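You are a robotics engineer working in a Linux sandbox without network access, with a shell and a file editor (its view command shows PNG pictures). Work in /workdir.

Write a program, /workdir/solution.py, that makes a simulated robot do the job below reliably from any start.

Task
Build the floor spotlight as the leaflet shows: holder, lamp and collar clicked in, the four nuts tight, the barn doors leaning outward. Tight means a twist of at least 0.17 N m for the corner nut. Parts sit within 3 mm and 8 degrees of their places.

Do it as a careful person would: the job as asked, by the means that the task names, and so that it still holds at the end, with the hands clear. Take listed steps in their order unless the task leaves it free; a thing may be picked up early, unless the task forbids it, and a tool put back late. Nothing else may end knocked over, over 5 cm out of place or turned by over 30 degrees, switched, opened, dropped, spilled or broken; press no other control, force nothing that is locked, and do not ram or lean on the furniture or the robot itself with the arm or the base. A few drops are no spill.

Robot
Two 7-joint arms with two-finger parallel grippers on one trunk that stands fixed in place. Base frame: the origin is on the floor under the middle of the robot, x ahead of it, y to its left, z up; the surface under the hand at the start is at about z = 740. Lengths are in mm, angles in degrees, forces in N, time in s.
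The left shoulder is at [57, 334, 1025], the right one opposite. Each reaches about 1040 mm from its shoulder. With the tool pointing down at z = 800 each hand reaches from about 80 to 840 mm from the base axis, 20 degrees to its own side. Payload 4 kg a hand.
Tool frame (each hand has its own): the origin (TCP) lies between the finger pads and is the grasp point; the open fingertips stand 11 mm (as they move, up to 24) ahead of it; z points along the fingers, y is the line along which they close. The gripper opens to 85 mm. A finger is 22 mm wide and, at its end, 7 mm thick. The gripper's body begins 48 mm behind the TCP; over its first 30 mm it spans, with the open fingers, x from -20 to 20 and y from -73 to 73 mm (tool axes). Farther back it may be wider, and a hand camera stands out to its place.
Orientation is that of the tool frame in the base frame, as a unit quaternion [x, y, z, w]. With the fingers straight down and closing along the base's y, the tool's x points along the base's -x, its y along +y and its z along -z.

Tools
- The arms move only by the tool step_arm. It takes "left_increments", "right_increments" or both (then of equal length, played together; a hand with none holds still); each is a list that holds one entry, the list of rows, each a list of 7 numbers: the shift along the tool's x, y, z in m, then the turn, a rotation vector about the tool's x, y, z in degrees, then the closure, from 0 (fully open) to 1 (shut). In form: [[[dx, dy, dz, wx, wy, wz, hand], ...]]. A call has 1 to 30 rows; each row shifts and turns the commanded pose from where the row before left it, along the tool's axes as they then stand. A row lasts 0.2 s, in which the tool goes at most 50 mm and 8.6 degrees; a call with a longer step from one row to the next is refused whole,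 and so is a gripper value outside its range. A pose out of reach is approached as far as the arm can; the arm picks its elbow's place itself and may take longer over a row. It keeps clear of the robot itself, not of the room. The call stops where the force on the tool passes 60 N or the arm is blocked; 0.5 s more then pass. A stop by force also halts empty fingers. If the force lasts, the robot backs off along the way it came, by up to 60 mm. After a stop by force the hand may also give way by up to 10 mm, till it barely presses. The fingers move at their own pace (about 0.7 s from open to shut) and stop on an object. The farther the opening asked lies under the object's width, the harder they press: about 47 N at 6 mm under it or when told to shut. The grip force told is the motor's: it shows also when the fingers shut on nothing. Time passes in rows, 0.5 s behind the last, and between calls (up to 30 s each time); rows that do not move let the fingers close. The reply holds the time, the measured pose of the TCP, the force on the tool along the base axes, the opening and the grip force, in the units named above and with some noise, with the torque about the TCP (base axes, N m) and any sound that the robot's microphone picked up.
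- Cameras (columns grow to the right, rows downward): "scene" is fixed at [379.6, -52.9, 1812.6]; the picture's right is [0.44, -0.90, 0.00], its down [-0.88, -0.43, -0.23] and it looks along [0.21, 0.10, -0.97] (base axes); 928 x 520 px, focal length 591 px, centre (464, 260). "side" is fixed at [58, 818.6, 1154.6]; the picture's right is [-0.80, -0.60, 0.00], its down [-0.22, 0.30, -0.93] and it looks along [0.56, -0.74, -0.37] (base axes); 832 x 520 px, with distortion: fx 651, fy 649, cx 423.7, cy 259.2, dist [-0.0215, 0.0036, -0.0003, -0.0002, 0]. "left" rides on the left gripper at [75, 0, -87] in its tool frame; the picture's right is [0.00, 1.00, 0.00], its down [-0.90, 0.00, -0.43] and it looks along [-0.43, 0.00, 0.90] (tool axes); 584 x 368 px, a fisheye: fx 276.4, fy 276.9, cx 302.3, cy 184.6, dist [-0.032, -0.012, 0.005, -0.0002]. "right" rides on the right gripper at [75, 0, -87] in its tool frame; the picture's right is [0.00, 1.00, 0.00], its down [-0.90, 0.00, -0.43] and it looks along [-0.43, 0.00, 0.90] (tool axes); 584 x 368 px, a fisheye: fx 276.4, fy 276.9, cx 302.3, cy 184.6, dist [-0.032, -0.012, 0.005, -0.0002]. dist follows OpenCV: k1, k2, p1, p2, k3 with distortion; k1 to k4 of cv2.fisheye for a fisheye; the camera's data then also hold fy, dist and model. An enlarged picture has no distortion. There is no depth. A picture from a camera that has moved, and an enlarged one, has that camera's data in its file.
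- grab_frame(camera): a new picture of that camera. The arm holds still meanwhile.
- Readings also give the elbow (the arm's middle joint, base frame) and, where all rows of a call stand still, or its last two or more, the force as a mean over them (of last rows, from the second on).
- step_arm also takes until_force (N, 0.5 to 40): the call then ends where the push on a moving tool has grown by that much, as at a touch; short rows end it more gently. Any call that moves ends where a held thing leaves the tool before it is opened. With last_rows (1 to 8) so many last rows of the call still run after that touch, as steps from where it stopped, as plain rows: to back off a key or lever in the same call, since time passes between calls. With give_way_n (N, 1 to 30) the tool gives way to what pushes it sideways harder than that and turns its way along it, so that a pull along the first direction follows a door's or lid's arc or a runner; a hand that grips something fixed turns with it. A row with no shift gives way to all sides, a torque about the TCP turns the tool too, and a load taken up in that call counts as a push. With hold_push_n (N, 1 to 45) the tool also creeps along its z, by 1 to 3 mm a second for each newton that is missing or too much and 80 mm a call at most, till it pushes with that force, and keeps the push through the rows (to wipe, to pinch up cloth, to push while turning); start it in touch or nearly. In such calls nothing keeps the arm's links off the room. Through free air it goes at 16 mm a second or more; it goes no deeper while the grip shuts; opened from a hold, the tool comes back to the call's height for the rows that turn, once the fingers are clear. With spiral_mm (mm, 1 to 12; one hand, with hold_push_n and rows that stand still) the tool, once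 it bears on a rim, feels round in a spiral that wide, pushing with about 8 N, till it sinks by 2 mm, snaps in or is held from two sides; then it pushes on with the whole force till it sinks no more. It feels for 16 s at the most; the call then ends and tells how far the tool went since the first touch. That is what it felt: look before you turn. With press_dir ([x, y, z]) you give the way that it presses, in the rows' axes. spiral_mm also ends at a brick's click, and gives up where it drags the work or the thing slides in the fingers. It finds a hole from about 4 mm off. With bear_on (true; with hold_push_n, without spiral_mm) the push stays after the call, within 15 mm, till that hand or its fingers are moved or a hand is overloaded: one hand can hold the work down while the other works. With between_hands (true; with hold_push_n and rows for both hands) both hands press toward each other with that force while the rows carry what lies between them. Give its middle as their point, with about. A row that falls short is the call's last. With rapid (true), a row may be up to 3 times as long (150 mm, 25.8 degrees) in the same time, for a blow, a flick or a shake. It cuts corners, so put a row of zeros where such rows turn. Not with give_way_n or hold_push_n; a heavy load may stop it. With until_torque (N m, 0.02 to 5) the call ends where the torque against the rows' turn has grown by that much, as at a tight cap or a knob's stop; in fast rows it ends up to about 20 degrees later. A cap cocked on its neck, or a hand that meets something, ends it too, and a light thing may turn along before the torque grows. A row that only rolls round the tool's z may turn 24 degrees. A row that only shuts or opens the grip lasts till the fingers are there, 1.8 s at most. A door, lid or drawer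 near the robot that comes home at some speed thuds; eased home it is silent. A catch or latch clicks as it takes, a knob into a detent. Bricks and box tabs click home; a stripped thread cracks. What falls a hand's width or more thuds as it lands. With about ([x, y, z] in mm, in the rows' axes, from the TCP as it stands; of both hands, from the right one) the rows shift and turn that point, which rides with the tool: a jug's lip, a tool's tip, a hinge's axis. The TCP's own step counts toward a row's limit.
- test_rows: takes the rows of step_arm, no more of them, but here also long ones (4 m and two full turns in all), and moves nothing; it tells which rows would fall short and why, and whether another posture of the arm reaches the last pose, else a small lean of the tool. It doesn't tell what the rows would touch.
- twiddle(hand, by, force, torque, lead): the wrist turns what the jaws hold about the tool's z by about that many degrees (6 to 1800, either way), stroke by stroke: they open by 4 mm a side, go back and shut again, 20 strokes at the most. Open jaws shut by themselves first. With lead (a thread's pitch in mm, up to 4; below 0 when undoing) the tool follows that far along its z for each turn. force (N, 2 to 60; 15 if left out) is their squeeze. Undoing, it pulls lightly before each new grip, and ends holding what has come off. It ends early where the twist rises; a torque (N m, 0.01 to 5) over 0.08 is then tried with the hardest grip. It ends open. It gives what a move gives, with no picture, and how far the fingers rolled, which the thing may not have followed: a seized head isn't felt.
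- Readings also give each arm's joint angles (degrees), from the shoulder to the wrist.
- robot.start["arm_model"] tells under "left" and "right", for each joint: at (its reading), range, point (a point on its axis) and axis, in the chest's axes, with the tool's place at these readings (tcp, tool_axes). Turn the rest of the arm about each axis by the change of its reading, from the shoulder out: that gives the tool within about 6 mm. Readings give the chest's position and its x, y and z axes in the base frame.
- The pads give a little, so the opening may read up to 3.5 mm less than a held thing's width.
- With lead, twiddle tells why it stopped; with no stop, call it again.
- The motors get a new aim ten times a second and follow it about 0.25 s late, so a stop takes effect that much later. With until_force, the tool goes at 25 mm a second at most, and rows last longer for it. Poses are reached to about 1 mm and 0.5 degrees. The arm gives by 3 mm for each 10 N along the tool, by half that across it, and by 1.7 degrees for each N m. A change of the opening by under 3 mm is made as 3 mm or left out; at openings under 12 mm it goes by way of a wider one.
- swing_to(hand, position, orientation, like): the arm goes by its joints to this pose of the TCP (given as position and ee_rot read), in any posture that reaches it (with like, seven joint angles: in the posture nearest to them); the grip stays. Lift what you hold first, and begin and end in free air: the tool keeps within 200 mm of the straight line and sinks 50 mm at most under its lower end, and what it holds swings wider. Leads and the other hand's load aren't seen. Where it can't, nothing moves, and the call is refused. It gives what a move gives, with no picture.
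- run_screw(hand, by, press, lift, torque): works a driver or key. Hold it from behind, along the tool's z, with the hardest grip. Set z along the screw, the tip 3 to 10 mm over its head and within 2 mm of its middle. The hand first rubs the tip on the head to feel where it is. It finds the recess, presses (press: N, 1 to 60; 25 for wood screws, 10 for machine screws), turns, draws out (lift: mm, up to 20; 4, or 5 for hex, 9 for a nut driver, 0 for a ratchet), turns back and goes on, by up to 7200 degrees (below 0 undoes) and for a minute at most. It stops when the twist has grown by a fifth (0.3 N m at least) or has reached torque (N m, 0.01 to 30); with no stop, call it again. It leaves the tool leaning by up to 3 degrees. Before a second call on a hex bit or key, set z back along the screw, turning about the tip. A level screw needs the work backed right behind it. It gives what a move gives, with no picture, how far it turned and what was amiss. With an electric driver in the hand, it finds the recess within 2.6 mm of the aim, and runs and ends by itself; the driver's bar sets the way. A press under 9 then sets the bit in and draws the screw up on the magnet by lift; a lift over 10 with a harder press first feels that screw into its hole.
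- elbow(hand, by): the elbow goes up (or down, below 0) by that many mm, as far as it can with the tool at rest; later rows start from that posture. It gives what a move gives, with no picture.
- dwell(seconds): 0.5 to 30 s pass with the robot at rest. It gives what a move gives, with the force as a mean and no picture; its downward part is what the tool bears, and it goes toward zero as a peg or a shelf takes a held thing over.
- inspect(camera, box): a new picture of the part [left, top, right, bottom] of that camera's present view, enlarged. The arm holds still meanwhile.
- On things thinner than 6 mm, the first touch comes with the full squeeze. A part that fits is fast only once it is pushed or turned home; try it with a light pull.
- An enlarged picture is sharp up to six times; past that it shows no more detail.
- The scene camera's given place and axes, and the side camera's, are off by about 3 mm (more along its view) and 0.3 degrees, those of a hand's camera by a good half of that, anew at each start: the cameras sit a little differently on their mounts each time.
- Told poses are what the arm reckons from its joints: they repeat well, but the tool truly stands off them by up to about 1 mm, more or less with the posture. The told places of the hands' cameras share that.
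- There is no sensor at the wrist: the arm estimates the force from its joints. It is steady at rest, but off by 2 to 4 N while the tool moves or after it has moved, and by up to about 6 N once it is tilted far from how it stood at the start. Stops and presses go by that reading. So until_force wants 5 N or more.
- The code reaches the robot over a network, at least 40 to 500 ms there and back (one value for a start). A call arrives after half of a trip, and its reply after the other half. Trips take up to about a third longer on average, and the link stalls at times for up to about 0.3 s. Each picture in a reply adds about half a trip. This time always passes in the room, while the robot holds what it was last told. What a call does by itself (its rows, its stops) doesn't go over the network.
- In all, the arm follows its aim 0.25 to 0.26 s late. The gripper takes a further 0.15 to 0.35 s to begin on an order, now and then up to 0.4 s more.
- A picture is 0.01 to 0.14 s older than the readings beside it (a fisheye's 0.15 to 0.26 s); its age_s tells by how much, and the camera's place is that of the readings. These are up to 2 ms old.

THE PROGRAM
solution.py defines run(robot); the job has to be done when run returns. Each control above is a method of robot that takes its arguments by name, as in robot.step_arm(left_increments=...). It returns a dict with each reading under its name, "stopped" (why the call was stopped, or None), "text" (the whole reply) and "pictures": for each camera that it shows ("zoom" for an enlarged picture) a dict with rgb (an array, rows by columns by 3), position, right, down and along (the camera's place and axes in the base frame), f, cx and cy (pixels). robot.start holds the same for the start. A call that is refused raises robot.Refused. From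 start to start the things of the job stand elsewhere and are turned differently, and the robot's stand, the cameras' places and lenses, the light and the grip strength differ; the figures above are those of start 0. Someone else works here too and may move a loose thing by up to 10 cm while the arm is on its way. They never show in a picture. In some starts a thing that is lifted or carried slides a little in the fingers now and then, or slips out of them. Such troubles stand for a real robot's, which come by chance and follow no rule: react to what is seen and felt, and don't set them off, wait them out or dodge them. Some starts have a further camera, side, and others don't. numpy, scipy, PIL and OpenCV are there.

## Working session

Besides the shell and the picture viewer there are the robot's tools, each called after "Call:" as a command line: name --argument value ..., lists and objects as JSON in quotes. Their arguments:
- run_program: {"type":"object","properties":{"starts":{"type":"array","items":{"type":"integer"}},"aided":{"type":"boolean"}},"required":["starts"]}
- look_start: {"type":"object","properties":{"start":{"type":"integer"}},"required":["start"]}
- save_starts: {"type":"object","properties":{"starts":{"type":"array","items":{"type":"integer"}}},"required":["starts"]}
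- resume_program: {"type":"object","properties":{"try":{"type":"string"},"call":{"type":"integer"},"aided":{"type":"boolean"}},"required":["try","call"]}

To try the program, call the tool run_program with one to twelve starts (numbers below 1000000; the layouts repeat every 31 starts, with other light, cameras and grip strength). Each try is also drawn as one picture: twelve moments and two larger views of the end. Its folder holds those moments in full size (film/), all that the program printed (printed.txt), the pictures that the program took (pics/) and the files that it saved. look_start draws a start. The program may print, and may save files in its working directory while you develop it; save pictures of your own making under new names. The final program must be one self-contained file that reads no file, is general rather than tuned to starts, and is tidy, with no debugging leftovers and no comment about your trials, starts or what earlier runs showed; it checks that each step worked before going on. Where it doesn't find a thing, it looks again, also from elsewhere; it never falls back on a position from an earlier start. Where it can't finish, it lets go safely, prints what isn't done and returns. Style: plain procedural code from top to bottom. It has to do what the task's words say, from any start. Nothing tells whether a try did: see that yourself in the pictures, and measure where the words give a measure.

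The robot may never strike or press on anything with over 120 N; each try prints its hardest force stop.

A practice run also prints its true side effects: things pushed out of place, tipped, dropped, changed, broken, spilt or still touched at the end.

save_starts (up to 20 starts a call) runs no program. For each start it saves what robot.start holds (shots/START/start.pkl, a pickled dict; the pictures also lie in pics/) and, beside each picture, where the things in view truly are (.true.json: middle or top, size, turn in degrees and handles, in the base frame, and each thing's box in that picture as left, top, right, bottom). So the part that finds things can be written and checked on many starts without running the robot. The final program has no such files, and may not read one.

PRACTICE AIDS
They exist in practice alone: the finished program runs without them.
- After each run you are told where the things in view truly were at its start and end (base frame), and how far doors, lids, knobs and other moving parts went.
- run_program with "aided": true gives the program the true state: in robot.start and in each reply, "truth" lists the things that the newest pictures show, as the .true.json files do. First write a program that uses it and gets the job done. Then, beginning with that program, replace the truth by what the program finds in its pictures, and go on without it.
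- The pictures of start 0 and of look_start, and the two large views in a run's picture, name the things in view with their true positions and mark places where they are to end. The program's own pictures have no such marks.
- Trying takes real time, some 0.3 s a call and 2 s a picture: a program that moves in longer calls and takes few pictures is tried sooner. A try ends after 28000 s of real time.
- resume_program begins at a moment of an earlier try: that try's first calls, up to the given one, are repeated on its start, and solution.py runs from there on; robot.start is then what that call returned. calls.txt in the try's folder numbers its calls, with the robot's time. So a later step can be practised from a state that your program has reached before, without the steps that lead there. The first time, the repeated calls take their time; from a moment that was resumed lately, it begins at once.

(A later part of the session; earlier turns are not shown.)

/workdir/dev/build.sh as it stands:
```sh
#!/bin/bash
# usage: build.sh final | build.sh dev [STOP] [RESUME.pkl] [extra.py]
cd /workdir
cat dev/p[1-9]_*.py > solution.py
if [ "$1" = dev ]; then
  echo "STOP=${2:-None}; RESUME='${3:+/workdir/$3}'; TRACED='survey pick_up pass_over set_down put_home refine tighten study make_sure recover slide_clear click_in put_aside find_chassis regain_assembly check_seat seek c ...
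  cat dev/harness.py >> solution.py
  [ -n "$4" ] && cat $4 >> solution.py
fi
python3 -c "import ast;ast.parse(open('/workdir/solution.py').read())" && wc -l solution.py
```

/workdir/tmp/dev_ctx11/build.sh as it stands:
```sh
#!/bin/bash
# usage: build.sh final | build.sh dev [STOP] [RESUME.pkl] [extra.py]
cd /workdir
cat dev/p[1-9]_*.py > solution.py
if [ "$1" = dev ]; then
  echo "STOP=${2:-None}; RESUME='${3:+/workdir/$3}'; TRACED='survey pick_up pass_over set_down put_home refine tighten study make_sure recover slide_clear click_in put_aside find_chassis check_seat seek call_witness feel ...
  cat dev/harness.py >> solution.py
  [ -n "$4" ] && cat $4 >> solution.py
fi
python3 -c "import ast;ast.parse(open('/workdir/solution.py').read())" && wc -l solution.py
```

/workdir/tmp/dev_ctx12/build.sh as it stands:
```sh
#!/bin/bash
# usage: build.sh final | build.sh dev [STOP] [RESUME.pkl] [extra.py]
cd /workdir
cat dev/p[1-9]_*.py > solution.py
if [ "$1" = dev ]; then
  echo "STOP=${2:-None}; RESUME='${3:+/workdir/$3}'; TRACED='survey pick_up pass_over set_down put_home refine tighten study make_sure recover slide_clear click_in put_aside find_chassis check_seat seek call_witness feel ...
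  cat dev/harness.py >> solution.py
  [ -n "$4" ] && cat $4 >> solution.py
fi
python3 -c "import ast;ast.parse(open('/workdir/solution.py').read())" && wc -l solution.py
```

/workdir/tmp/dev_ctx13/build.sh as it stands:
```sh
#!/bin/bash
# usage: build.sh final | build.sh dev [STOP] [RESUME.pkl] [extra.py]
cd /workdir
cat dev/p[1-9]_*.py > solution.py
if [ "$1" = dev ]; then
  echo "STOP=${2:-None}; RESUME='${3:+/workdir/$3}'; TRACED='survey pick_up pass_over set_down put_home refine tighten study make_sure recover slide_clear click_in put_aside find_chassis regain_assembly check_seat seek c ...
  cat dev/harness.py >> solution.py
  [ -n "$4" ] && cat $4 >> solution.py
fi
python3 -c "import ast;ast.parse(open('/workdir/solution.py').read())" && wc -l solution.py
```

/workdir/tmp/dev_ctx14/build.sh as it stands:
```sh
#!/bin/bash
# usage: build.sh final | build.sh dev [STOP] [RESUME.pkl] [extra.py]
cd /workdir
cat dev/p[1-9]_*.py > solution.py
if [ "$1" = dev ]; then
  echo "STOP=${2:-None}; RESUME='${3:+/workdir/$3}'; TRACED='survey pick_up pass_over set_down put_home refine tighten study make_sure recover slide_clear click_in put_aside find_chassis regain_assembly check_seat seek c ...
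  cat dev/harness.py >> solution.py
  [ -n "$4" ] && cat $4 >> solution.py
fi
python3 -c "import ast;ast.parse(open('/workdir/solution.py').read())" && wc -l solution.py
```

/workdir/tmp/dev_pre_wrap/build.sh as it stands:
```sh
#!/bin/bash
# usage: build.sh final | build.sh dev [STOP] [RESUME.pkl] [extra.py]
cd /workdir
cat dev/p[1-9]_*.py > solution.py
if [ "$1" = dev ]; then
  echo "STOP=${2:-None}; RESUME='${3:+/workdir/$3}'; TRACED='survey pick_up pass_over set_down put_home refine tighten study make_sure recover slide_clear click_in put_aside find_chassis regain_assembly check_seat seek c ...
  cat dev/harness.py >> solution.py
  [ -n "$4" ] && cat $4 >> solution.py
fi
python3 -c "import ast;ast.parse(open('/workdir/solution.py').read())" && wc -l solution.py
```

```bash
cd /workdir && dev/build.sh final && wc -l dev/p*.py && wc -c solution.py && python3 dev/unused.py; cat dev/p9_seat.py
```

```text
2618 solution.py
   238 dev/p1_arm.py
   192 dev/p2_mesh.py
   166 dev/p3_parts.py
   387 dev/p4_find.py
   464 dev/p5_plan.py
   132 dev/p6_see.py
   240 dev/p7_move.py
   344 dev/p8_job.py
   455 dev/p9_seat.py
  2618 total
130560 solution.py
unused {'run', 'CHORD', 'painted', 'CHORD_NORMAL'}
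shadows kind_of {'loose'}


# ---------------------------------------------------------------- seating a part

def rise_for(step):
    """How far above its seat a part is clear of all that is built."""
    return max(step["entry"] + (20 if step["kind"] == "nut" else 14), 151 - step["seat"][2, 3])


def ways_to_seat(step, grips, without, hands=HANDS):
    poses = shift(z=step["proud"]) @ seat_of(step) @ likes(step["kind"])
    return ways_to_hold(step["kind"], poses, grips, without, rise_for(step) - step["proud"], hands)


def over_seat(step, height):
    """The pose of the hand that holds its part so high above the seat."""
    return shift(z=height) @ seat_of(step) @ step["like"] @ state["hold"]["grip"]["frame"]


def call_witness(drop):
    """Brings the free hand near the one that holds a part. Returns that hand with each pose to look from."""
    hand = other_than(state["hold"]["hand"])
    poses = witness_poses(hand, state["hold"]["thing"], drop)
    set_grip(hand, 85)
    if (first := next(poses, None)) is None:
        return []
    travel(hand, first)
    refine_assembly(hand)
    return [(hand, pose) for pose in (first, *poses)]


def bearings(step, thing, hand, witnesses):
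    """Pictures of the part with its host, from the witnesses and from the hand, and whether any shows the host.
    The first corrects the host's pose; the others are brought to agree with it on where the host is."""
    host, pictures, shown = of_kind(step["host"])[0], [], False
    mouth = carry(seat_of(step), Z * (step["entry"] + SHAPES[step["kind"]]["points"][:, 2].min()))
    for eye, pose in witnesses + [(hand, tool(hand))] * (not witnesses or in_view(hand, mouth)):
        if rows_between(tool(eye), pose) > 0.3:
            travel(eye, pose)
        picture = look(eye, (centre_of(thing) + mouth) / 2, max(65, radius_of(SHAPES[step["kind"]]) + 32))
        play = (1.5, 1.5, 1.5, 0.1, 0.1, 0.2) if pictures else (1.5, 1.5, 0.5, 0.1, 0.1, 1.5)
        seen, score = locate(host, [picture], 3, play, swivel=0)
        if enough(score) and pictures:
            pictures.append({**picture, "pose": host["pose"] @ inv(seen) @ picture["pose"]})
        elif enough(score):
            move(host, seen)
        pictures, shown = pictures or [picture], shown or enough(score)
    return pictures, shown


def sight_in_hand(pictures):
    """The pose and score of the part in the hand. Several pictures also show one that has swung round between the pads,
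    or was taken for its twin."""
    hand, thing = state["hold"]["hand"], state["hold"]["thing"]
    if len(pictures) == 1:
        return locate(thing, pictures, 2, (0.3, 0.5, 0.25, 0.4, 0.4, 1), slide_axes(hand), 0)
    pads, held, sights = tool(hand) @ shift(z=18), thing["pose"], []
    for swung in (0, 30, -30, 60, -60):
        for twin in () if any(score > 0.6 for _, score in sights) else twins(thing["kind"]):
            thing["pose"] = pads @ turn_y(swung) @ inv(pads) @ held @ twin
            pose, score = locate(thing, pictures, 9, (2, 2, 2, 2, 2, 4), slide_axes(hand), 20)
            sights.append((pose, score - (0.08 if swung else 0)))
    thing["pose"] = held
    return max(sights, key=lambda sight: sight[1])


def line_up(step):
    """Brings the part in the hand close over its seat and measures it against its host. Returns the witnesses,
    which are called if the hand's own camera does not see both, or if the seat has been missed before."""
    hold = state["hold"]
    hand, thing, rise, pictures, witnesses = hold["hand"], hold["thing"], rise_for(step), [], []
    hover = over_seat(step, rise)
    bulky = step["kind"] in ("mount", "collar")
    aside = raised(hand, shift(*unit(hover[:3, 0] * (1, 1, 0)) * -65) @ hover, 0) if bulky else None
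    travel(hand, hover if aside is None else aside)
    check_hold()
    seen = step["kind"] not in FLAT and sees_assembly(hand)
    if seen:
        line(hand, over_seat(step, rise))
        line(hand, over_seat(step, min(rise, step["entry"] + 20)), 5, until_force=10)
        carry_along()
        pictures, seen = bearings(step, thing, hand, [])
    if step.get("missed") or not seen:
        witnesses = call_witness(rise)
        pictures = bearings(step, thing, hand, witnesses)[0]
    pose, score = sight_in_hand(pictures)
    swung = enough(score) and norm(turn_vector(pose @ inv(thing["pose"]))) > 15
    if enough(score):
        hold["grip"] = {**hold["grip"], "frame": inv(pose) @ tool(hand)}
    place = shift(z=step["proud"]) @ seat_of(step) @ step["like"]
    if swung or not gripped(hand, hold["grip"]) \
            or not ways_to_hold(step["kind"], [place], [hold["grip"]], [thing], 0, [hand]):
        line(hand, shift(z=max(0, hover[2, 3] - tool(hand)[2, 3])) @ state["aim"][hand], 10)
        carry_along()
        raise Trouble("the %s sits badly in the hand" % step["kind"])
    return witnesses


def feel_in(step, tries):
    """Lowers the part in the hand till it bears on something, and tries a little to one side each time that this is the
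    rim. Returns how far it stays above its place."""
    hand, goal, depth = state["hold"]["hand"], over_seat(step, step["proud"]), step["entry"] - step["proud"]
    line(hand, shift(z=max(tool(hand)[2, 3] - goal[2, 3], depth + 8)) @ goal)
    line(hand, shift(z=depth + 6) @ goal, 3, until_force=8)
    rim = goal[2, 3] + depth - 1.6
    for count in range(0 if tool(hand)[2, 3] > rim + 10 else tries):
        aim = shift(*carry(turn_z(137.5 * count), X * 0.45 * np.sqrt(count))) @ goal
        above, inside, below = (shift(z=height) @ aim for height in (depth + 3, depth - 7, -11))
        line(hand, above)
        descent = straight(state["aim"][hand], inside, 1.3) + straight(inside, below, max(1.5, depth / 20))
        follow(hand, descent, until_force=6)
        if step["snug"] and state["clicks"] < step["clicks"]:
            rim = max(rim, tool(hand)[2, 3] - 1.8)
            press(hand, [state["aim"][hand]] * 8, 22, spiral_mm=2.5)
            relieve(hand)
        if tool(hand)[2, 3] < rim or state["clicks"] >= step["clicks"] > 0 or not gripped(hand, state["hold"]["grip"]):
            break
    for _ in range(3):
        height = tool(hand)[2, 3]
        if goal[2, 3] + 1.3 < height < rim and gripped(hand, state["hold"]["grip"]):
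            line(hand, shift(z=goal[2, 3] - height - 13) @ state["aim"][hand], max(1.5, depth / 25), until_force=9)
        if tool(hand)[2, 3] > height - 0.3:
            break
    carry_along()
    return tool(hand)[2, 3] - goal[2, 3]


def put_home(step, way):
    """Puts the part in the hand into its seat and lets go."""
    hold = state["hold"]
    hand, step["like"] = hold["hand"], inv(shift(z=step["proud"]) @ seat_of(step)) @ way["pose"]
    witnesses = line_up(step)
    short = feel_in(step, 14 if (witnesses or step.get("missed")) and not step["snug"] else 3)
    if gripped(hand, hold["grip"]) and short > max(2.4, (step["entry"] - step["proud"]) / 2):
        line(hand, shift(z=max(rise_for(step) - step["proud"] - short, 5)) @ state["aim"][hand], 8)
        step["missed"] = step.get("missed", 0) + 1
        if step["missed"] % 3 == 0:
            put_aside()
        raise Trouble("the %s will not go in" % step["kind"])
    state["hold"] = None
    open_and_leave(hand, hold["grip"])
    check_seat(step, hold["thing"], hand, witnesses[-1:], -step["proud"] - 2.5 < short < 2)


def check_seat(step, thing, hand, witnesses, felt_home):
    """Looks whether the part lies in its seat. If so, it is from now on one with the chassis."""
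    pictures, let_go = bearings(step, thing, hand, witnesses)[0], thing["pose"]
    seat, foot = seat_of(step) @ step["like"], Z * (SHAPES[step["kind"]]["points"][:, 2].min() + step["entry"] / 2)
    sagged = [shift(z=step["proud"]) @ seat @ shift(*foot) @ turn_x(-tilt) @ shift(*-foot)
              for tilt in {0, step["sag"] / 2, step["sag"]}]
    sights = []
    for thing["pose"] in sagged + [let_go]:
        sights.append(locate(thing, pictures, 0, (1, 1, 1.5, 1.5, 1.5, 1.5)))
    pose, score = max(sights, key=lambda sight: sight[1])
    off = carry(pose, foot) - carry(seat, foot)
    slack = 3.7 if felt_home else 2.4
    looks_home = norm(off[:2]) < 1.25 * slack and -slack < off[2] < step["proud"] + slack \
        and angle_between(pose[:3, 2], seat[:3, 2]) < 3.5 + step["sag"]
    if not (looks_home and enough(score + (0.1 if felt_home else -0.15)) or state["clicks"] >= step["clicks"] > 0):
        step["missed"] = step.get("missed", 0) + 1
        farther = locate(thing, pictures, 15, (3, 3, 3, 6, 6, 6), slide_axes(hand), 35)
        pose, score = max((pose, score), farther, key=lambda sight: sight[1])
        if not enough(score - 0.1):
            lose(thing)
        thing.update(pose=pose, views=[], unsure=False)
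        raise Trouble("the %s is not in its seat" % step["kind"])
    thing.update(pose=pose if step["kind"] == "leaf" else seat, seat=step["seat"] @ step["like"])
    step["part"] = thing


def centre_on(hand, part, height):
    """Corrects the place of a seated part that stands so high above its seat."""
    refine_assembly(hand)
    seat = part["pose"]
    part["pose"] = shift(z=height) @ seat
    picture = look(hand, centre_of(part), radius_of(SHAPES[part["kind"]]) + 20)
    pose, score = locate(part, [picture], 2, (1, 1, 0.4, 0.2, 0.2, 1), swivel=0)
    part["pose"] = shift(*(pose - seat)[:2, 3]) @ seat if enough(score) else seat


def click_in(step):
    """Pushes the seated part straight down with the fingertips, ever harder, till it clicks."""
    part, (top, width) = step["part"], step["push"]
    grips = [{"frame": shift(z=top + step["proud"]) @ turn_z(45) @ DOWN @ turn_y(lean) @ shift(z=-tip_of(width)),
              "width": width, "cost": abs(lean) / 3} for lean in (0, 3, -3, 6, -6, 10, -10)]
    ways = ways_to_hold(step["kind"], part["pose"] @ likes(step["kind"]), grips, [part], 20)
    if not ways:
        raise Trouble("the %s cannot be pushed" % step["kind"])
    way = min(ways, key=lambda way: price(way) + norm(centre_of(part) - state["shoulder"][way["hand"]]) / 25)
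    hand, frame = way["hand"], inv(part["pose"]) @ way["pose"] @ way["grip"]["frame"]
    park(other_than(hand))
    set_grip(hand, width)
    travel(hand, shift(z=20) @ part["pose"] @ frame)
    centre_on(hand, part, step["proud"])
    goal = part["pose"] @ frame
    for above in (12, 7, 4):
        line(hand, shift(z=above) @ goal)
    line(hand, shift(z=-8) @ goal, 3, until_force=6)
    lean = np.zeros(3)
    for force in np.repeat((12, 18, 24, 30, 35, 40, 45), 2):
        drift = (goal - tool(hand))[:3, 3] * (1, 1, 0)
        lean += drift
        if press(hand, between(state["aim"][hand], shift(*drift) @ state["aim"][hand], 6), force)["stopped"]:
            lean[:] = 0
            break
        if state["clicks"] >= step["clicks"]:
            break
    line(hand, shift(*(Z * 0.75 * reading(hand, "ft_force")[2] - lean)) @ state["aim"][hand], 6)
    relieve(hand)
    line(hand, shift(z=25) @ state["aim"][hand], 10)
    if state["clicks"] < step["clicks"]:
        step["pushed"] = step.get("pushed", 0) + 1
        if step["pushed"] % 3 == 0 and not step["done"]:
            del step["part"], part["seat"]
        raise Trouble("the %s has not clicked" % step["kind"])


def stroke_for(nut):
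    """The hand that can best turn the nut clockwise by rolling its wrist, and its poses on the way, relative to the
    nut. It leans only as far as its reach demands."""
    points, boxes, best = obstacles(centre_of(nut), [nut]), hand_boxes(22.4, 29), (np.inf,)
    for hand in HANDS:
        outward = centre_of(nut) - state["shoulder"][hand]
        for lean in range(16):
            pivot = shift(*carry(nut["pose"], Z * (10.2 + lean / 25))) @ turn_z(heading(outward)) @ turn_y(-lean)
            tools = np.array([pivot @ turn_z(-yaw) @ DOWN @ shift(z=3.8 - lean / 25 - tip_of(22.4))
                              for yaw in range(0, 360, 8)])
            strains = strain(hand, shift(z=8) @ tools) + (np.abs(joints_for(hand, tools)[:, 5]) > 135)
            runs = ndimage.label([cost < 1.2 and room(pose, boxes, points) > 0.5
                                  for pose, cost in zip(tools, strains)] * 2)[0]
            longest = np.flatnonzero(runs == np.bincount(runs, minlength=2)[1:].argmax() + 1)[:37] % len(tools)
            cost = 30 / max(len(longest), 1) + lean / 5 + strains.min() + norm(outward) / 1000
            if len(longest) > 9 and cost < best[0]:
                best = cost, hand, inv(nut["pose"]) @ tools[longest]
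    if best[0] == np.inf:
        raise Trouble("the nut cannot be turned")
    return best[1:]


def holds_twist(hand, poses):
    """Rolls the hand through the poses with open fingers, then with the hardest grip.
    Tells whether the nut adds the twist asked for."""
    idle = [follow(hand, [pose])[hand + "_torque"][2] for pose in poses[1:]]
    follow(hand, poses[::-2])
    set_grip(hand, 0)
    twists = sorted(follow(hand, [pose])[hand + "_torque"][2] for pose in poses[1:])
    return np.mean(twists[len(twists) // 2:]) - np.mean(idle) > TIGHT + 0.02


def tighten(step):
    """Screws the nut down, stroke by stroke, till it lies on the mount and is tight. The long strokes are made
    with a light grip, which slips before the chassis turns."""
    nut, tight = step["part"], False
    hand, frames = stroke_for(nut)
    park(other_than(hand))
    set_grip(hand, 29)
    travel(hand, nut["pose"] @ frames[0] @ shift(z=-30))
    height = max(0, step["proud"] - step.setdefault("turns", 0))
    centre_on(hand, nut, height)
    goal, most = shift(z=height) @ nut["pose"] @ frames[0], max(step["turns"] + 2, step["proud"] + 3)
    line(hand, goal @ shift(z=-16))
    line(hand, goal, 4, until_force=8)
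    if rows_between(tool(hand), goal, 4) > 1:
        line(hand, goal @ shift(z=-25), 12)
        raise Trouble("the fingers do not get round the nut")
    while step["turns"] < most:
        poses = list(shift(z=max(0, step["proud"] - step["turns"] - 0.7)) @ nut["pose"] @ frames)
        stroke = poses[::3]
        if step["turns"] > step["proud"]:
            tight, stroke = holds_twist(hand, poses[:9]), poses[9::3]
            if tight:
                break
        set_grip(hand, 19.5)
        if follow(hand, stroke)["stopped"] or not gripped(hand, {"width": 22.4}):
            break
        step["turns"] += (len(poses[::3]) - 1) * 24 / 360
        set_grip(hand, 29)
        follow(hand, poses[::3][::-1])
        raise_elbow(hand)
    open_and_leave(hand, {"width": 21}, 25)
    refine_assembly(hand)
    pose, score = locate(nut, [look(hand, centre_of(nut), 30)], 0, (0.5, 0.5, 3, 0.5, 0.5, 1))
    if not tight or not enough(score) or pose[2, 3] > nut["pose"][2, 3] + 3:
        raise Trouble("the nut is not tight")


# ---------------------------------------------------------------- the job

def plan_for(step):
    """The best part for the step, and the way to get it to its seat."""
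    kind, hold, best = step["kind"], state["hold"], ({"cost": np.inf}, None)
    direct = ways_to_seat(step, [hold["grip"]], [hold["thing"]], [hold["hand"]]) if hold else []
    if direct:
        return {"cost": 0, "last": direct[0]}, hold["thing"]
    for thing in [hold["thing"]] if hold else loose(kind):
        if hold:
            firsts = [{"hand": hold["hand"], "grip": hold["grip"], "cost": 0, "index": -1}]
        else:
            firsts = ways_to_hold(kind, thing["pose"] @ likes(kind), grips_of(kind), [thing], lift_for(thing))
        plan = route(thing, firsts, ways_to_seat(step, grips_of(kind), [thing]))
        awkward = price(plan["first"]) if "first" in plan else np.inf
        awkward += len(state["failed"]) - len(state["slid"]) - (0 if kind in ("leaf", "filter") else 5)
        worth = min(2 * awkward - 7, (6 if "first" in plan else 12) + 3 * state["troubles"])
        if not hold and awkward > 5 and (slide := slide_for(thing))["cost"] < worth:
            plan = {**slide, "cost": slide["cost"] + 20}
        plan["cost"] -= 3 * bool(thing.get("views")) + 30 * aboard(thing)
        if plan["cost"] < best[0]["cost"]:
            best = plan, thing
    return best


def fetch(step):
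    """Does the next action that brings a part nearer to the step's seat."""
    if not state["hold"]:
        if state["look at"]:
            return study(state["look at"].pop(0), 150)
        if not loose(step["kind"]):
            return seek(step["kind"])
        for thing in loose(step["kind"]):
            if thing.get("unsure"):
                return make_sure(thing)
    state["refuted"] = []
    plan, thing = plan_for(step)
    if thing is None:
        if state["hold"]:
            put_aside()
        for thing in loose(step["kind"]):
            thing["unsure"] = True
        vary_grips(step["kind"])
        raise Trouble("there is no way to take a %s to its seat" % step["kind"])
    if not state["hold"]:
        way, views = plan["first"], thing.setdefault("views", [])
        hand, goal = way["hand"], way["pose"] @ way["grip"]["frame"]
        park(other_than(hand))
        if len(views) < 3 and not any(hand == other and norm(turn_vector(inv(view) @ goal)) < 35
                                      for other, view in views):
            set_grip(hand, 70)
            travel(hand, viewpoint(hand, goal))
            refine(hand, thing)
            views.append((hand, goal))
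        elif "slide" in plan:
            slide_clear(thing, plan)
        else:
            pick_up(thing, way)
    elif "last" in plan:
        park(other_than(state["hold"]["hand"]))
        put_home(step, plan["last"])
    elif "down" in plan:
        set_down(plan["down"])
    else:
        pass_over(plan)


def recover():
    """Eases the hands after trouble, and notes a part that has slipped out of them."""
    call("dwell", seconds=2)
    for hand in HANDS:
        relieve(hand)
    hold = state["hold"]
    if hold and not gripped(hold["hand"], hold["grip"]):
        carry_along()
        hold["grip"] = {**hold["grip"], "width": set_grip(hold["hand"], 0)}
        if hold["grip"]["width"] > 0.9:
            put_aside()
        else:
            back = hold["came from"] - tool(hold["hand"])[:3, 3]
            move(hold["thing"], shift(*unit(back) * min(norm(back), 70)) @ hold["thing"]["pose"])
        state["hold"] = None
        lose(hold["thing"])


def advance(step):
    """Does the next action that the step calls for. A part that has sprung out of its catch is clicked in again first.
    What the mount hid on the table is looked at once it is gone."""
    sprung = [other for other in state["steps"] if other["done"] and state["clicks"] < other["clicks"]]
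    if state["astray"]:
        regain_assembly()
    elif sprung and not step["push"] and not state["hold"]:
        click_in(sprung[-1])
    elif "part" not in step:
        fetch(step)
    elif state["clicks"] < step["clicks"]:
        click_in(step)
    else:
        if step["kind"] == "nut":
            tighten(step)
        step["done"] = True
        if step["kind"] == "mount" and not of_kind("rest"):
            state["look at"] = [np.append(pose[:2, 3], TABLE) for kind, pose in state["haunts"] if kind == "mount"][:1]


def begin(robot):
    pictures = robot.start["pictures"]
    state.update(robot=robot, readings=dict(robot.start), things=[], refuted=[], haunts=[], grips={}, hold=None,
                 clicks=0, troubles=0, astray=False, correction=dict.fromkeys(HANDS, np.eye(4)),
                 closure=dict.fromkeys(HANDS, 0.0))
    state["look at"] = []
    state["steps"] = [{**step, "clicks": sum(bool(other["push"]) for other in STEPS[:index + 1]) * bool(step["push"]),
                       "done": False} for index, step in enumerate(STEPS)]
    state["shoulder"] = {hand: np.array(robot.start["chest position"]) + (60, 330 * SIDE[hand], 0) for hand in HANDS}
    state["aim"] = {hand: tool(hand) for hand in HANDS}
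    state["lenses"] = {"scene": pictures["scene"]}
    for hand in HANDS:
        state["lenses"][hand] = {**pictures[hand], "mount": inv(tool(hand)) @ camera_pose(pictures[hand])}
    for hand in HANDS:
        calibrate(hand)
    find_chassis()


def work_at(step):
    """Acts till the step is done or has gone wrong too often."""
    state.update(troubles=0, failed=[], slid=[], changes=[])
    troubled = False
    for _ in range(100):
        try:
            if troubled:
                recover()
            troubled = False
            advance(step)
        except (Trouble, state["robot"].Refused) as trouble:
            print("%s: %s" % (step["kind"], trouble))
            state["troubles"], troubled = state["troubles"] + 1, True
        if step["done"]:
            return
        if state["troubles"] > 12:
            break
    raise Trouble("the %s could not be fitted" % step["kind"])


def finish():
    """Sets down what is still in a hand, and takes both hands clear."""
    for attempt in range(3):
        try:
            if attempt:
                recover()
            if state["hold"]:
                put_aside()
            for hand in HANDS:
                park(hand)
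            return
        except (Trouble, state["robot"].Refused) as trouble:
            print(trouble)


def run(robot):
    """Takes the steps in their order, and goes no further than one that cannot be done."""
    try:
        begin(robot)
        for step in state["steps"]:
            work_at(step)
    except (Trouble, robot.Refused) as trouble:
        print(trouble)
    finish()
    left = [step["kind"] for step in state["steps"] if not step["done"]]
    print("Not done: " + ", ".join(left) if left else "The spotlight is built.")
```

```bash
cd /workdir && grep -n "CHORD\|painted" solution.py; grep -n "CHORD\|painted" dev/harness.py tmp/st*.py | head; cat dev/p1_arm.py
```

```text
438:CHORD, CHORD_NORMAL = turn_x(-17.2)[:3, 2], turn_x(-17.2)[:3, 1]
560:def painted(kind, shape):
573:SHAPES = {kind: painted(kind, shape_of(faces)) for kind, faces in FACES.items()}
1084:    + [((x, 9.5, 12.5), CHORD, way * CHORD_NORMAL, (2.2, 4.5, 8)) for x in (-12, 0, 12) for way in (-1, 1)]
"""Builds the floor spotlight as its leaflet shows.

Every part is known by a model of its edges. The parts are found in the scene camera's pictures and measured again from
nearby with the hands' cameras. For each step a grip is planned that takes the part to its seat, by way of the table or
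of the other hand if need be. The part is felt into its seat, and then checked by sight, by its click or by its twist.
"""
import cv2
import numpy as np
from scipy import ndimage
from scipy.spatial import cKDTree
from scipy.spatial.transform import Rotation

TABLE = 740.0
HANDS = ("left", "right")
SIDE = {"left": 1, "right": -1}
UPPER_ARM, FOREARM, WRIST_TO_TCP = 420.8, 314.4, 309.5
X, Y, Z = np.eye(3)
CROSS = {"Y": np.cross(np.eye(3), Y), "Z": np.cross(np.eye(3), Z)}

state = {}


# ---------------------------------------------------------------- frames (4 x 4, mm and degrees)

def shift(x=0.0, y=0.0, z=0.0):
    frame = np.eye(4)
    frame[:3, 3] = x, y, z
    return frame


def turn(vector):
    frame = np.eye(4)
    frame[:3, :3] = cv2.Rodrigues(np.radians(np.asarray(vector, float)))[0]
    return frame


def turn_x(angle):
    return turn(X * angle)


def turn_y(angle):
    return turn(Y * angle)


def turn_z(angle):
    return turn(Z * angle)


def inv(frame):
    return np.linalg.inv(frame)


def carry(frame, points):
    return np.asarray(points, float) @ frame[:3, :3].T + frame[:3, 3]


def norm(vector):
    return np.linalg.norm(vector, axis=-1)


def unit(vector):
    return vector / np.maximum(norm(vector), 1e-9)[..., None]


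def turn_vector(frame):
    return Rotation.from_matrix(frame[:3, :3]).as_rotvec(degrees=True)


def angle_between(a, b):
    return float(np.degrees(np.arctan2(norm(np.cross(a, b)), np.dot(a, b))))


def turn_onto(a, b):
    """The shortest turn that takes direction a to direction b."""
    return turn(unit(np.cross(a, b)) * angle_between(a, b))


def placed(frame, position):
    frame = frame.copy()
    frame[:3, 3] = position
    return frame


def heading(vector):
    return float(np.degrees(np.arctan2(vector[1], vector[0])))


def wrap(angle):
    return (angle + 180) % 360 - 180


DOWN = turn_y(180)


# ---------------------------------------------------------------- the arms

def call(control, **arguments):
    reply = getattr(state["robot"], control)(**arguments)
    state["readings"].update(reply)
    heard = " ".join(row for row in reply["text"].split("\n") if row.startswith("heard"))
    state["clicks"] += heard.count("snap") - heard.count("pop")
    return reply


def reading(hand, name):
    return np.array(state["readings"][hand + "_" + name], float)


def tool(hand):
    frame = shift(*reading(hand, "position"))
    frame[:3, :3] = Rotation.from_quat(reading(hand, "ee_rot")).as_matrix()
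    return frame


def joints_for(hand, poses):
    """Swing and lift of the shoulder, bend of the elbow, and roll, pitch and spin of the wrist, with the elbow straight
    up. A wrist out of reach gives a bend of 0. The pitch is below 0 only where the roll would be too great."""
    wrist = poses[..., :3, 3] - WRIST_TO_TCP * poses[..., :3, 2] - state["shoulder"][hand]
    length = norm(wrist)
    swing = np.arctan2(wrist[..., 1], wrist[..., 0])
    bend = np.arccos(np.clip((length ** 2 - UPPER_ARM ** 2 - FOREARM ** 2) / (2 * UPPER_ARM * FOREARM), -1, 1))
    lift = np.arccos(wrist[..., 2] / length) - np.arctan2(FOREARM * np.sin(bend), UPPER_ARM + FOREARM * np.cos(bend))
    local = np.swapaxes(links("ZY", swing, lift + bend), -1, -2) @ poses[..., :3, :3]
    roll = np.arctan2(local[..., 1, 2], local[..., 0, 2])
    roll = roll - np.pi * np.sign(roll) * (np.abs(roll) > np.radians(125))
    pitch = np.arctan2(local[..., 0, 2] * np.cos(roll) + local[..., 1, 2] * np.sin(roll), local[..., 2, 2])
    rest = np.swapaxes(links("ZY", roll, pitch), -1, -2) @ local
    return np.degrees(np.stack([swing, lift, bend, roll, pitch, np.arctan2(-rest[..., 1, 0], -rest[..., 0, 0])], -1))


def links(axes, *angles):
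    """The rotation of a chain of joints about the named axes."""
    rotation = np.eye(3)
    for axis, angle in zip(axes, angles):
        cross, angle = CROSS[axis], np.asarray(angle)[..., None, None]
        rotation = rotation @ (np.eye(3) + np.sin(angle) * cross + (1 - np.cos(angle)) * (cross @ cross))
    return rotation


def pose_for(hand, joints):
    swing, lift, bend, roll, pitch, spin = np.radians(joints)
    upper, fore, pose = links("ZY", swing, lift), links("ZY", swing, lift + bend), np.eye(4)
    pose[:3, :3] = fore @ links("ZYZ", roll, pitch, spin + np.pi)
    wrist = state["shoulder"][hand] + UPPER_ARM * upper[:, 2] + FOREARM * fore[:, 2]
    return placed(pose, wrist + WRIST_TO_TCP * pose[:3, 2])


def strain(hand, poses):
    """How awkward the poses are for the arm: 0 when easy, infinite when out of reach."""
    swing, lift, bend, roll, pitch, spin = np.moveaxis(joints_for(hand, poses), -1, 0)
    margins = np.stack([(swing * SIDE[hand] + 70) / 20, (lift - 3) / 15, (bend - 12) / 20, (138 - bend) / 22,
                        (150 - np.abs(roll)) / 60, np.maximum(pitch / 25, 0.01), (113 - np.abs(pitch)) / 15,
                        (166 - np.abs(spin)) / 75])
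    cost = (np.clip(1 - margins, 0, None) ** 2).sum(0) + np.maximum(np.abs(spin) - 135, 0) / 10
    return np.where((margins > 0).all(0), cost, np.inf)


def between(start, end, count):
    """Poses along the straight way from start to end, the start left out."""
    vector = turn_vector(inv(start) @ end)
    return [placed(start @ turn(vector * part), start[:3, 3] * (1 - part) + end[:3, 3] * part)
            for part in np.arange(1, count + 1) / count]


def rows_between(start, end, stride=46.0):
    return max(norm(end[:3, 3] - start[:3, 3]) / stride, norm(turn_vector(inv(start) @ end)) / 8)


def straight(start, end, stride=46.0):
    return between(start, end, int(rows_between(start, end, stride)) + 1)


def through(poses, stride):
    return [pose for start, end in zip(poses, poses[1:]) for pose in straight(start, end, stride)]


def rows_for(hand, path):
    steps = [inv(before) @ after for before, after in zip(path, path[1:])]
    rows = [np.r_[step[:3, 3] / 1000, turn_vector(step), state["closure"][hand]].tolist() for step in steps]
    return {hand + "_increments": [rows]}


def can_follow(hand, poses):
    """Whether the arm gets through the poses from the posture that it has."""
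    path = [state["aim"][hand], *poses[::-1 - len(poses) // 30][::-1]]
    return "every row is in reach" in call("test_rows", **rows_for(hand, path))["text"]


def follow(hand, poses, **options):
    """Plays the poses as rows, and keeps the arm's aim in step with its readings. Returns the last reply."""
    for first in range(0, len(poses), 26):
        path = [state["aim"][hand], *straight(state["aim"][hand], poses[first]), *poses[first + 1:first + 26]]
        reply = call("step_arm", **rows_for(hand, path), **options)
        miss, ended = norm(path[-1][:3, 3] - tool(hand)[:3, 3]), reply["stopped"] or "hold_push_n" in options
        state["aim"][hand] = tool(hand) if ended or miss > 1.8 else between(path[-1], tool(hand), 2)[0]
        if ended or miss > 15:
            break
    return reply


def line(hand, pose, stride=46.0, **options):
    return follow(hand, straight(state["aim"][hand], pose, stride), **options)


def set_grip(hand, width):
    state["closure"][hand] = float(np.clip(1 - width / 85, 0, 1))
    follow(hand, [state["aim"][hand]])
    return float(reading(hand, "grip_width"))


def swing_to(hand, pose):
    like = np.insert(joints_for(hand, pose), 2, 0) * [-SIDE[hand], 1, 1, 1, SIDE[hand], 1, SIDE[hand]]
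    reply = call("swing_to", hand=hand, position=pose[:3, 3].tolist(), like=like.tolist(),
                 orientation=Rotation.from_matrix(pose[:3, :3]).as_quat().tolist())
    state["aim"][hand] = tool(hand) if reply["stopped"] else pose


def elbow_for(hand, pose):
    return state["shoulder"][hand] + UPPER_ARM * links("ZY", *np.radians(joints_for(hand, pose)[:2]))[:, 2]


def raise_elbow(hand):
    """Brings the elbow back up, where the plans take it to be."""
    if reading(hand, "elbow")[2] < elbow_for(hand, tool(hand))[2] - 12:
        call("elbow", hand=hand, by=200)
        state["aim"][hand] = tool(hand)


def arc(hand, start, end):
    """Poses from start to end along which the joints turn evenly, the wrist unwinding from how it now stands."""
    first, last = joints_for(hand, start), joints_for(hand, end)
    actual = reading(hand, "joint angles")[4:] * (SIDE[hand], 1, SIDE[hand])
    wrists = first[3:], first[3:] * (1, -1, 1) + (180, 0, 180)
    first[3:] = actual + min((wrap(wrist - actual) for wrist in wrists), key=norm)
    fine = [pose_for(hand, joints) for joints in np.linspace(first, last, 25)]
    lengths = np.cumsum([0] + [rows_between(a, b) for a, b in zip(fine, fine[1:])])
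    parts = np.interp(np.linspace(0, lengths[-1], int(lengths[-1]) + 2), lengths, np.linspace(0, 1, 25))
    return [pose_for(hand, first + (last - first) * part) for part in parts[1:-1]] + [end]
```

```bash
cd /workdir && cat dev/p8_job.py
```

```text
# ---------------------------------------------------------------- knowing where things are

def loose(kind):
    return [thing for thing in of_kind(kind) if "seat" not in thing]


def bottom_of(thing):
    return carry(thing["pose"], SHAPES[thing["kind"]]["points"])[:, 2].min()


def forget(thing):
    state["haunts"].append((thing["kind"], thing["pose"]))
    state["things"] = [other for other in state["things"] if other is not thing]


def decks():
    """The middles of the chassis' top and of its floor."""
    return [carry(chassis["pose"], Z * height) for chassis in of_kind("chassis") for height in (POST_TOP + 18, FLOOR)]


def lose(thing):
    """Notes that the thing has to be sought: where it was and, if that is near the chassis, on what is built."""
    forget(thing)
    below, (top, floor) = np.append(centre_of(thing)[:2], TABLE), decks()
    distance = norm((below - top)[:2])
    state["look at"] = [top, floor, below] if distance < 75 else [below, floor, top] if distance < 250 else [below]
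    raise Trouble("the %s is not where it was" % thing["kind"])


def survey():
    """Seeks what is missing in the scene camera's pictures."""
    for hand in HANDS:
        park(hand)
    pictures, known = [scene_part((x, y)) for y in (0, 0.33, 0.66) for x in (0, 0.33, 0.66)], len(state["things"])
    read_table(pictures, plan_view(pictures, (-50, -750), (1100, 1150), 1.5))
    for thing in state["things"][known:]:
        thing["survey"] = state["readings"]["time"]
        thing["unsure"] = known > 0 or thing.get("unsure") or thing["kind"] in ("leaf", "lamp", "mount")
    return pictures


def study(point, half):
    """Seeks what is missing within half (mm) of the point and at its level, with a hand's camera and from three sides.
    What shows small or at the rim of the pictures stays doubtful."""
    cost, hand, poses = vantage(point + 10 * Z, max(1.8 * half, 180))
    if cost == np.inf:
        return
    park(other_than(hand))
    set_grip(hand, 85)
    pictures, views, known = [], [], len(state["things"])
    for pose in poses:
        travel(hand, pose)
        pictures.append(look(hand, point + 10 * Z, half))
        views.append(plan_view(pictures[-1:], point[:2] - half, point[:2] + half, 1.0, point[2]))
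        views[-1]["image"][silhouette(*hand_solid(hand), views[-1])] = 0
    read_close_up(pictures, views)
    for thing in state["things"][known:]:
        margin = half - radius_of(SHAPES[thing["kind"]])
        thing["unsure"] = margin > 60 or norm((centre_of(thing) - point)[:2]) > margin
    if not missing():
        state["look at"] = []


def make_sure(thing):
    """Finds a doubtful thing anew from nearby, or notes that it is none."""
    count, place, bottom = len(of_kind(thing["kind"])), centre_of(thing), bottom_of(thing)
    place[2] = bottom if bottom > TABLE + 5 and norm((place - decks()[0])[:2]) < 110 else TABLE
    forget(thing)
    study(place, radius_of(SHAPES[thing["kind"]]) + 55)
    if len(of_kind(thing["kind"])) < count:
        state["refuted"].append((thing["kind"], thing["pose"][:3, 3]))
        lose(thing)


def seek(kind):
    """Looks for a loose part of that kind: from above, then from nearby all over the table and on the chassis.
    Returns the pictures from above."""
    pictures = survey()
    low, high = state["table"].min(0), state["table"].max(0)
    places = [np.array([x, y, TABLE]) for y in np.arange(high[1] - 130, low[1], -200)
              for x in np.arange(low[0] + 130, high[0], 200)]
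    for place in places + decks():
        if not loose(kind) and inland([place])[0] > -30:
            study(place, 150)
    if not loose(kind):
        state["refuted"], state["troubles"] = [], state["troubles"] + 3
        raise Trouble("no %s is to be seen" % kind)
    return pictures


def find_chassis():
    """Finds the chassis, and its front by the label."""
    pictures = seek("chassis")
    chassis = state["chassis"] = of_kind("chassis")[0]
    pose = max(chassis["pose"] @ likes("chassis"),
               key=lambda pose: sum(lettering(picture, pose) for picture in pictures))
    chassis.update(pose=pose, seat=np.eye(4))
    state["things"].append({"kind": "studs", "pose": pose, "seat": np.eye(4)})


def enough(score):
    """Whether so many of a thing's edges show that it is there. Less will do each time a step has gone wrong."""
    return score > 0.38 * 0.9 ** min(state["troubles"], 6)


def settle(thing, pose):
    """Sets a thing to its pose as seen from nearby.
    The scene camera's error, thus known, is taken off what it saw with it."""
    survey_time, error = thing.pop("survey", None), pose[:3, 3] - thing["pose"][:3, 3]
    for other in state["things"]:
        if other.get("survey", -1) == survey_time and angle_between(pose[2, :3], thing["pose"][2, :3]) < 1:
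            move(other, shift(*error[:2]) @ other["pose"])
    thing["pose"] = laid_flat(thing["kind"], pose)


def play_of(thing):
    """How far off a thing's pose may be: little in height and tilt if it lies flat or stands upright."""
    lies = (*KINDS[thing["kind"]]["lies"], np.eye(4))
    flat = min(angle_between(thing["pose"][2, :3], lie[2, :3]) for lie in lies) < 3
    if not KINDS[thing["kind"]]["loose"]:
        return 2, 2, 0.1, 0.1, 0.1, 3
    return (2, 2, 1, 0.3, 0.3, 3) if flat and thing["kind"] != "mount" else (2, 2, 2, 3, 3, 3)


def refine(hand, thing):
    """Looks at a thing and its neighbours from where the hand is, and corrects their poses."""
    half = radius_of(SHAPES[thing["kind"]]) + 45
    picture = look(hand, centre_of(thing), half)
    pose, score = locate(thing, [picture], 14, play_of(thing))
    if not enough(score):
        lose(thing)
    settle(thing, pose)
    for other in state["things"]:
        if "survey" in other and "seat" not in other and other["kind"] != "leaflet" \
                and norm(centre_of(other) - centre_of(thing)) < half + radius_of(SHAPES[other["kind"]]) / 2:
            pose, score = locate(other, [picture], 6, play_of(other), swivel=2)
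            if score > 0.45:
                other["pose"] = pose
                del other["survey"]


def place_assembly(marker, pose):
    """Moves all that is built so that this part of it has the pose."""
    move(state["chassis"], pose @ inv(marker["pose"]) @ state["chassis"]["pose"])


def assembly_in(picture, marker, reach):
    """Tells whether the picture shows that part of what is built, and corrects the pose of the whole by it."""
    before, play = marker["pose"], (2, 2, 0.7, 0.15, 0.15, 2)
    pose, score = locate(marker, [picture], 14, play, swivel=3)
    if score < 0.5 or reach > 30:
        shape, swivel = SHAPES[marker["kind"]], min(0.6 * reach, 44)
        for farther in likely_poses(shape, before, picture, blockers_of(marker), np.eye(3), reach, swivel):
            place_assembly(marker, farther)
            farther, better = locate(marker, [picture], 10, play, swivel=reach / 20)
            pose, score = (farther, better) if better > score + 0.08 else (pose, score)
    place_assembly(marker, pose if enough(score) else before)
    state["chassis"].pop("survey", None)
    return enough(score)


def sees_assembly(hand):
    """Looks at what is built from where the hand is: at the mount, once that hides the chassis."""
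    picture = look(hand, carry(state["chassis"]["pose"], Z * 90), 105)
    mounts = [mount for mount in of_kind("mount") if "seat" in mount]
    return any(assembly_in(picture, marker, 30) for marker in mounts + [state["chassis"]])


def refine_assembly(hand):
    if not sees_assembly(hand):
        state["astray"] = True
        raise Trouble("the chassis is not where it was")


def regain_assembly():
    """Takes the hands up and away, and looks from above where the chassis now stands."""
    for hand in HANDS:
        line(hand, aloft(hand, state["aim"][hand]), 15)
        park(hand)
    scene, state["astray"] = as_picture(state["lenses"]["scene"]), False
    picture = scene_part(project(scene, decks()[1]) / scene["image"].shape[1::-1] - 0.17)
    if not assembly_in(picture, state["chassis"], 110):
        raise Trouble("the chassis is not to be seen from above")


def seat_of(step):
    host = of_kind(step["host"])[0]
    return host["pose"] @ inv(host["seat"]) @ step["seat"]


# ---------------------------------------------------------------- taking and passing on

def slide_axes(hand):
    """The ways in which a part can slide in the fingers, and the axis about which it can turn there."""
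    return tool(hand)[:3, (2, 0, 1)]


def gripped(hand, grip):
    return max(0.9, grip["width"] - 5) < reading(hand, "grip_width") < grip["width"] + 3


def check_hold():
    """Makes sure that the part is still in the hand, and measures how it sits there."""
    hold = state["hold"]
    hand, thing, grip = hold["hand"], hold["thing"], hold["grip"]
    carry_along()
    if not gripped(hand, grip):
        raise Trouble("the %s has slipped" % thing["kind"])
    if facing(thing, (tool(hand) @ state["lenses"][hand]["mount"])[:3, 3]) < 0.25:
        return
    picture, firm = look(hand, centre_of(thing), radius_of(SHAPES[thing["kind"]]) + 12), grip["cost"] < 1.5
    play = (1, 1, 0.25, 0.7, 0.7, 3) if firm else (1.5, 1.5, 1, 4, 2, 4)
    sights = [locate(thing, [picture], 5, play, slide_axes(hand), 9)]
    for twist in () if sights[0][1] > (0.55 if firm else 0.65) else (0,) if firm else (0, 10, -10):
        thing["pose"] = tool(hand) @ turn_z(twist) @ inv(grip["frame"])
        pose, score = locate(thing, [picture], 15, np.maximum(play, (2, 2, 0, 0, 0, 5)), slide_axes(hand), 35)
        sights.append((pose, score - (0.15 if firm else 0.05)))
    thing["pose"], score = max(sights, key=lambda sight: sight[1])
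    hold["grip"] = {**grip, "frame": inv(thing["pose"]) @ tool(hand)}
    if not enough(score + 0.03):
        put_aside()
        raise Trouble("the %s sits badly in the hand" % thing["kind"])


def close_on(hand, thing, grip):
    """Goes in from a little way off and grips the thing. For a shallow grip the fingertips ride on the table."""
    goal = thing["pose"] @ grip["frame"]
    if over_table(goal, grip) < 1.2:
        goal = shift(z=-0.6 - over_table(goal, grip)) @ goal
    line(hand, goal, 5, until_force=8)
    if norm(tool(hand)[:3, 3] - goal[:3, 3]) < 3:
        set_grip(hand, 0)
        if gripped(hand, grip):
            frame = inv(thing["pose"]) @ tool(hand)
            frame = frame @ shift(y=carry(inv(frame), grip["frame"][:3, 3])[1])
            return {"hand": hand, "thing": thing, "grip": {**grip, "frame": frame},
                    "origin": thing["pose"], "came from": goal[:3, 3]}
    open_and_leave(hand, grip)
    thing.update(views=[], unsure=True)
    state["failed"].append(grip["frame"])
    raise Trouble("the %s could not be gripped" % thing["kind"])


def open_and_leave(hand, grip, back=35):
    set_grip(hand, opening_for(min(grip["width"], reading(hand, "grip_width") + 1)))
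    line(hand, state["aim"][hand] @ shift(z=-back), 12)


def lift_for(thing):
    """How far a part has to rise to be free of what holds it."""
    return max(40, TABLE + 140 - bottom_of(thing)) if aboard(thing) else 40


def pick_up(thing, way):
    hand, grip, thing["pose"] = way["hand"], way["grip"], way["pose"]
    set_grip(hand, opening_for(grip["width"]))
    travel(hand, thing["pose"] @ grip["frame"] @ shift(z=-30))
    picture = look(hand, centre_of(thing), radius_of(SHAPES[thing["kind"]]) + 15)
    pose, score = locate(thing, [picture], 3, (0.7, 0.7, 0.4, 0.4, 0.4, 1), swivel=0)
    if not enough(score + 0.05):
        lose(thing)
    thing["pose"], lift = laid_flat(thing["kind"], pose), lift_for(thing)
    state["haunts"].append((thing["kind"], thing["pose"]))
    line(hand, thing["pose"] @ grip["frame"] @ shift(z=-24))
    state["hold"] = close_on(hand, thing, grip)
    line(hand, shift(z=lift) @ state["aim"][hand], 10)
    check_hold()


def slide_clear(thing, plan):
    """Presses the fingertips on the thing and draws it along the table. It then has to be found anew."""
    hand, grip = plan["first"]["hand"], plan["first"]["grip"]
    start = thing["pose"] @ grip["frame"]
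    state["slid"].append(plan["slide"])
    set_grip(hand, grip["width"])
    travel(hand, shift(z=8) @ start @ shift(z=-25))
    line(hand, shift(z=8) @ start, 5, until_force=8)
    line(hand, shift(z=-16) @ state["aim"][hand], 4, until_force=5)
    thing.update(views=[], unsure=True)
    if tool(hand)[2, 3] < start[2, 3] + 4:
        here = state["aim"][hand]
        stroke = straight(here, shift(*plan["slide"]) @ here, max(3, norm(plan["slide"]) / 19))
        press(hand, [here] * 6 + stroke, 9, until_force=18)
        thing["pose"] = shift(*(tool(hand) - start)[:2, 3]) @ thing["pose"]
    line(hand, shift(z=8) @ state["aim"][hand])
    line(hand, state["aim"][hand] @ shift(z=-35), 12)
    if len(state["slid"]) % 3 == 2:
        vary_grips(thing["kind"])


def pass_over(plan):
    hold, grip = state["hold"], plan["taken"]
    giver, taker, thing = hold["hand"], other_than(hold["hand"]), hold["thing"]
    travel(giver, plan["meeting"] @ hold["grip"]["frame"])
    check_hold()
    set_grip(taker, 60)
    travel(taker, thing["pose"] @ grip["frame"] @ shift(z=-80))
    picture = look(taker, centre_of(thing), radius_of(SHAPES[thing["kind"]]) + 15)
    thing["pose"] = locate(thing, [picture], 5, (1.5, 1.5, 1.5, 1, 1, 3), slide_axes(giver))[0]
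    set_grip(taker, opening_for(grip["width"]))
    line(taker, thing["pose"] @ grip["frame"] @ shift(z=-28), 20)
    state["hold"] = {**close_on(taker, thing, grip), "origin": hold["origin"]}
    state["changes"].append("handover")
    open_and_leave(giver, hold["grip"], 80)
    park(giver)
    check_hold()


def lower_and_let_go(goal):
    """Lowers the part in the hand till it bears on something, and leaves it there."""
    hold = state["hold"]
    line(hold["hand"], goal, 5, until_force=6)
    carry_along()
    hold["thing"].update(views=[], unsure=hold["thing"]["kind"] in ("leaf", "lamp"))
    state["hold"] = None
    open_and_leave(hold["hand"], hold["grip"])


def set_down(way):
    hold = state["hold"]
    hand, thing = hold["hand"], hold["thing"]
    park(other_than(hand))
    travel(hand, shift(z=40) @ way["pose"] @ hold["grip"]["frame"])
    lower_and_let_go(shift(z=-2 * SHY) @ way["pose"] @ hold["grip"]["frame"])
    thing["pose"] = resting(thing["kind"], way["pose"])
    state["changes"].append("relay")


def put_aside():
    """Sets the part in the hand down: where on the table it was taken from, else on a free place."""
    hold = state["hold"]
    thing, kind = hold["thing"], hold["thing"]["kind"]
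    spots = [spot for spot, _ in free_spots(kind, [thing])[:200:5]]
    options = [[shift(*spot) @ resting(kind, turn_z(yaw) @ placed(lie, (0, 0, 0)))
                for lie in lies for yaw in range(0, 360, 30)]
               for lies in (KINDS[kind]["lies"], [thing["pose"]]) for spot in spots]
    for poses in options if aboard({**thing, "pose": hold["origin"]}) else [[hold["origin"]]] + options:
        for way in ways_to_hold(kind, shift(z=SHY) @ poses, [hold["grip"]], [thing], 40, [hold["hand"]]):
            set_down(way)
            thing["unsure"] = True
            return
    lower_and_let_go(shift(z=TABLE - tool(hold["hand"])[2, 3]) @ state["aim"][hold["hand"]])
```

```bash
cd /workdir && dev/build.sh final && cp solution.py tmp/final_v1.py && cp -r dev tmp/dev_ctx15 && md5sum solution.py && for s in 343 346 347 348 349 350 351 352 353 354 356 357; do echo -n "$s:$((s%31)) "; done
```

```text
2618 solution.py
c5ca0e0e4d495a21f25a7681dc27ebf2  solution.py
343:2 346:5 347:6 348:7 349:8 350:9 351:10 352:11 353:12 354:13 356:15 357:16 
```

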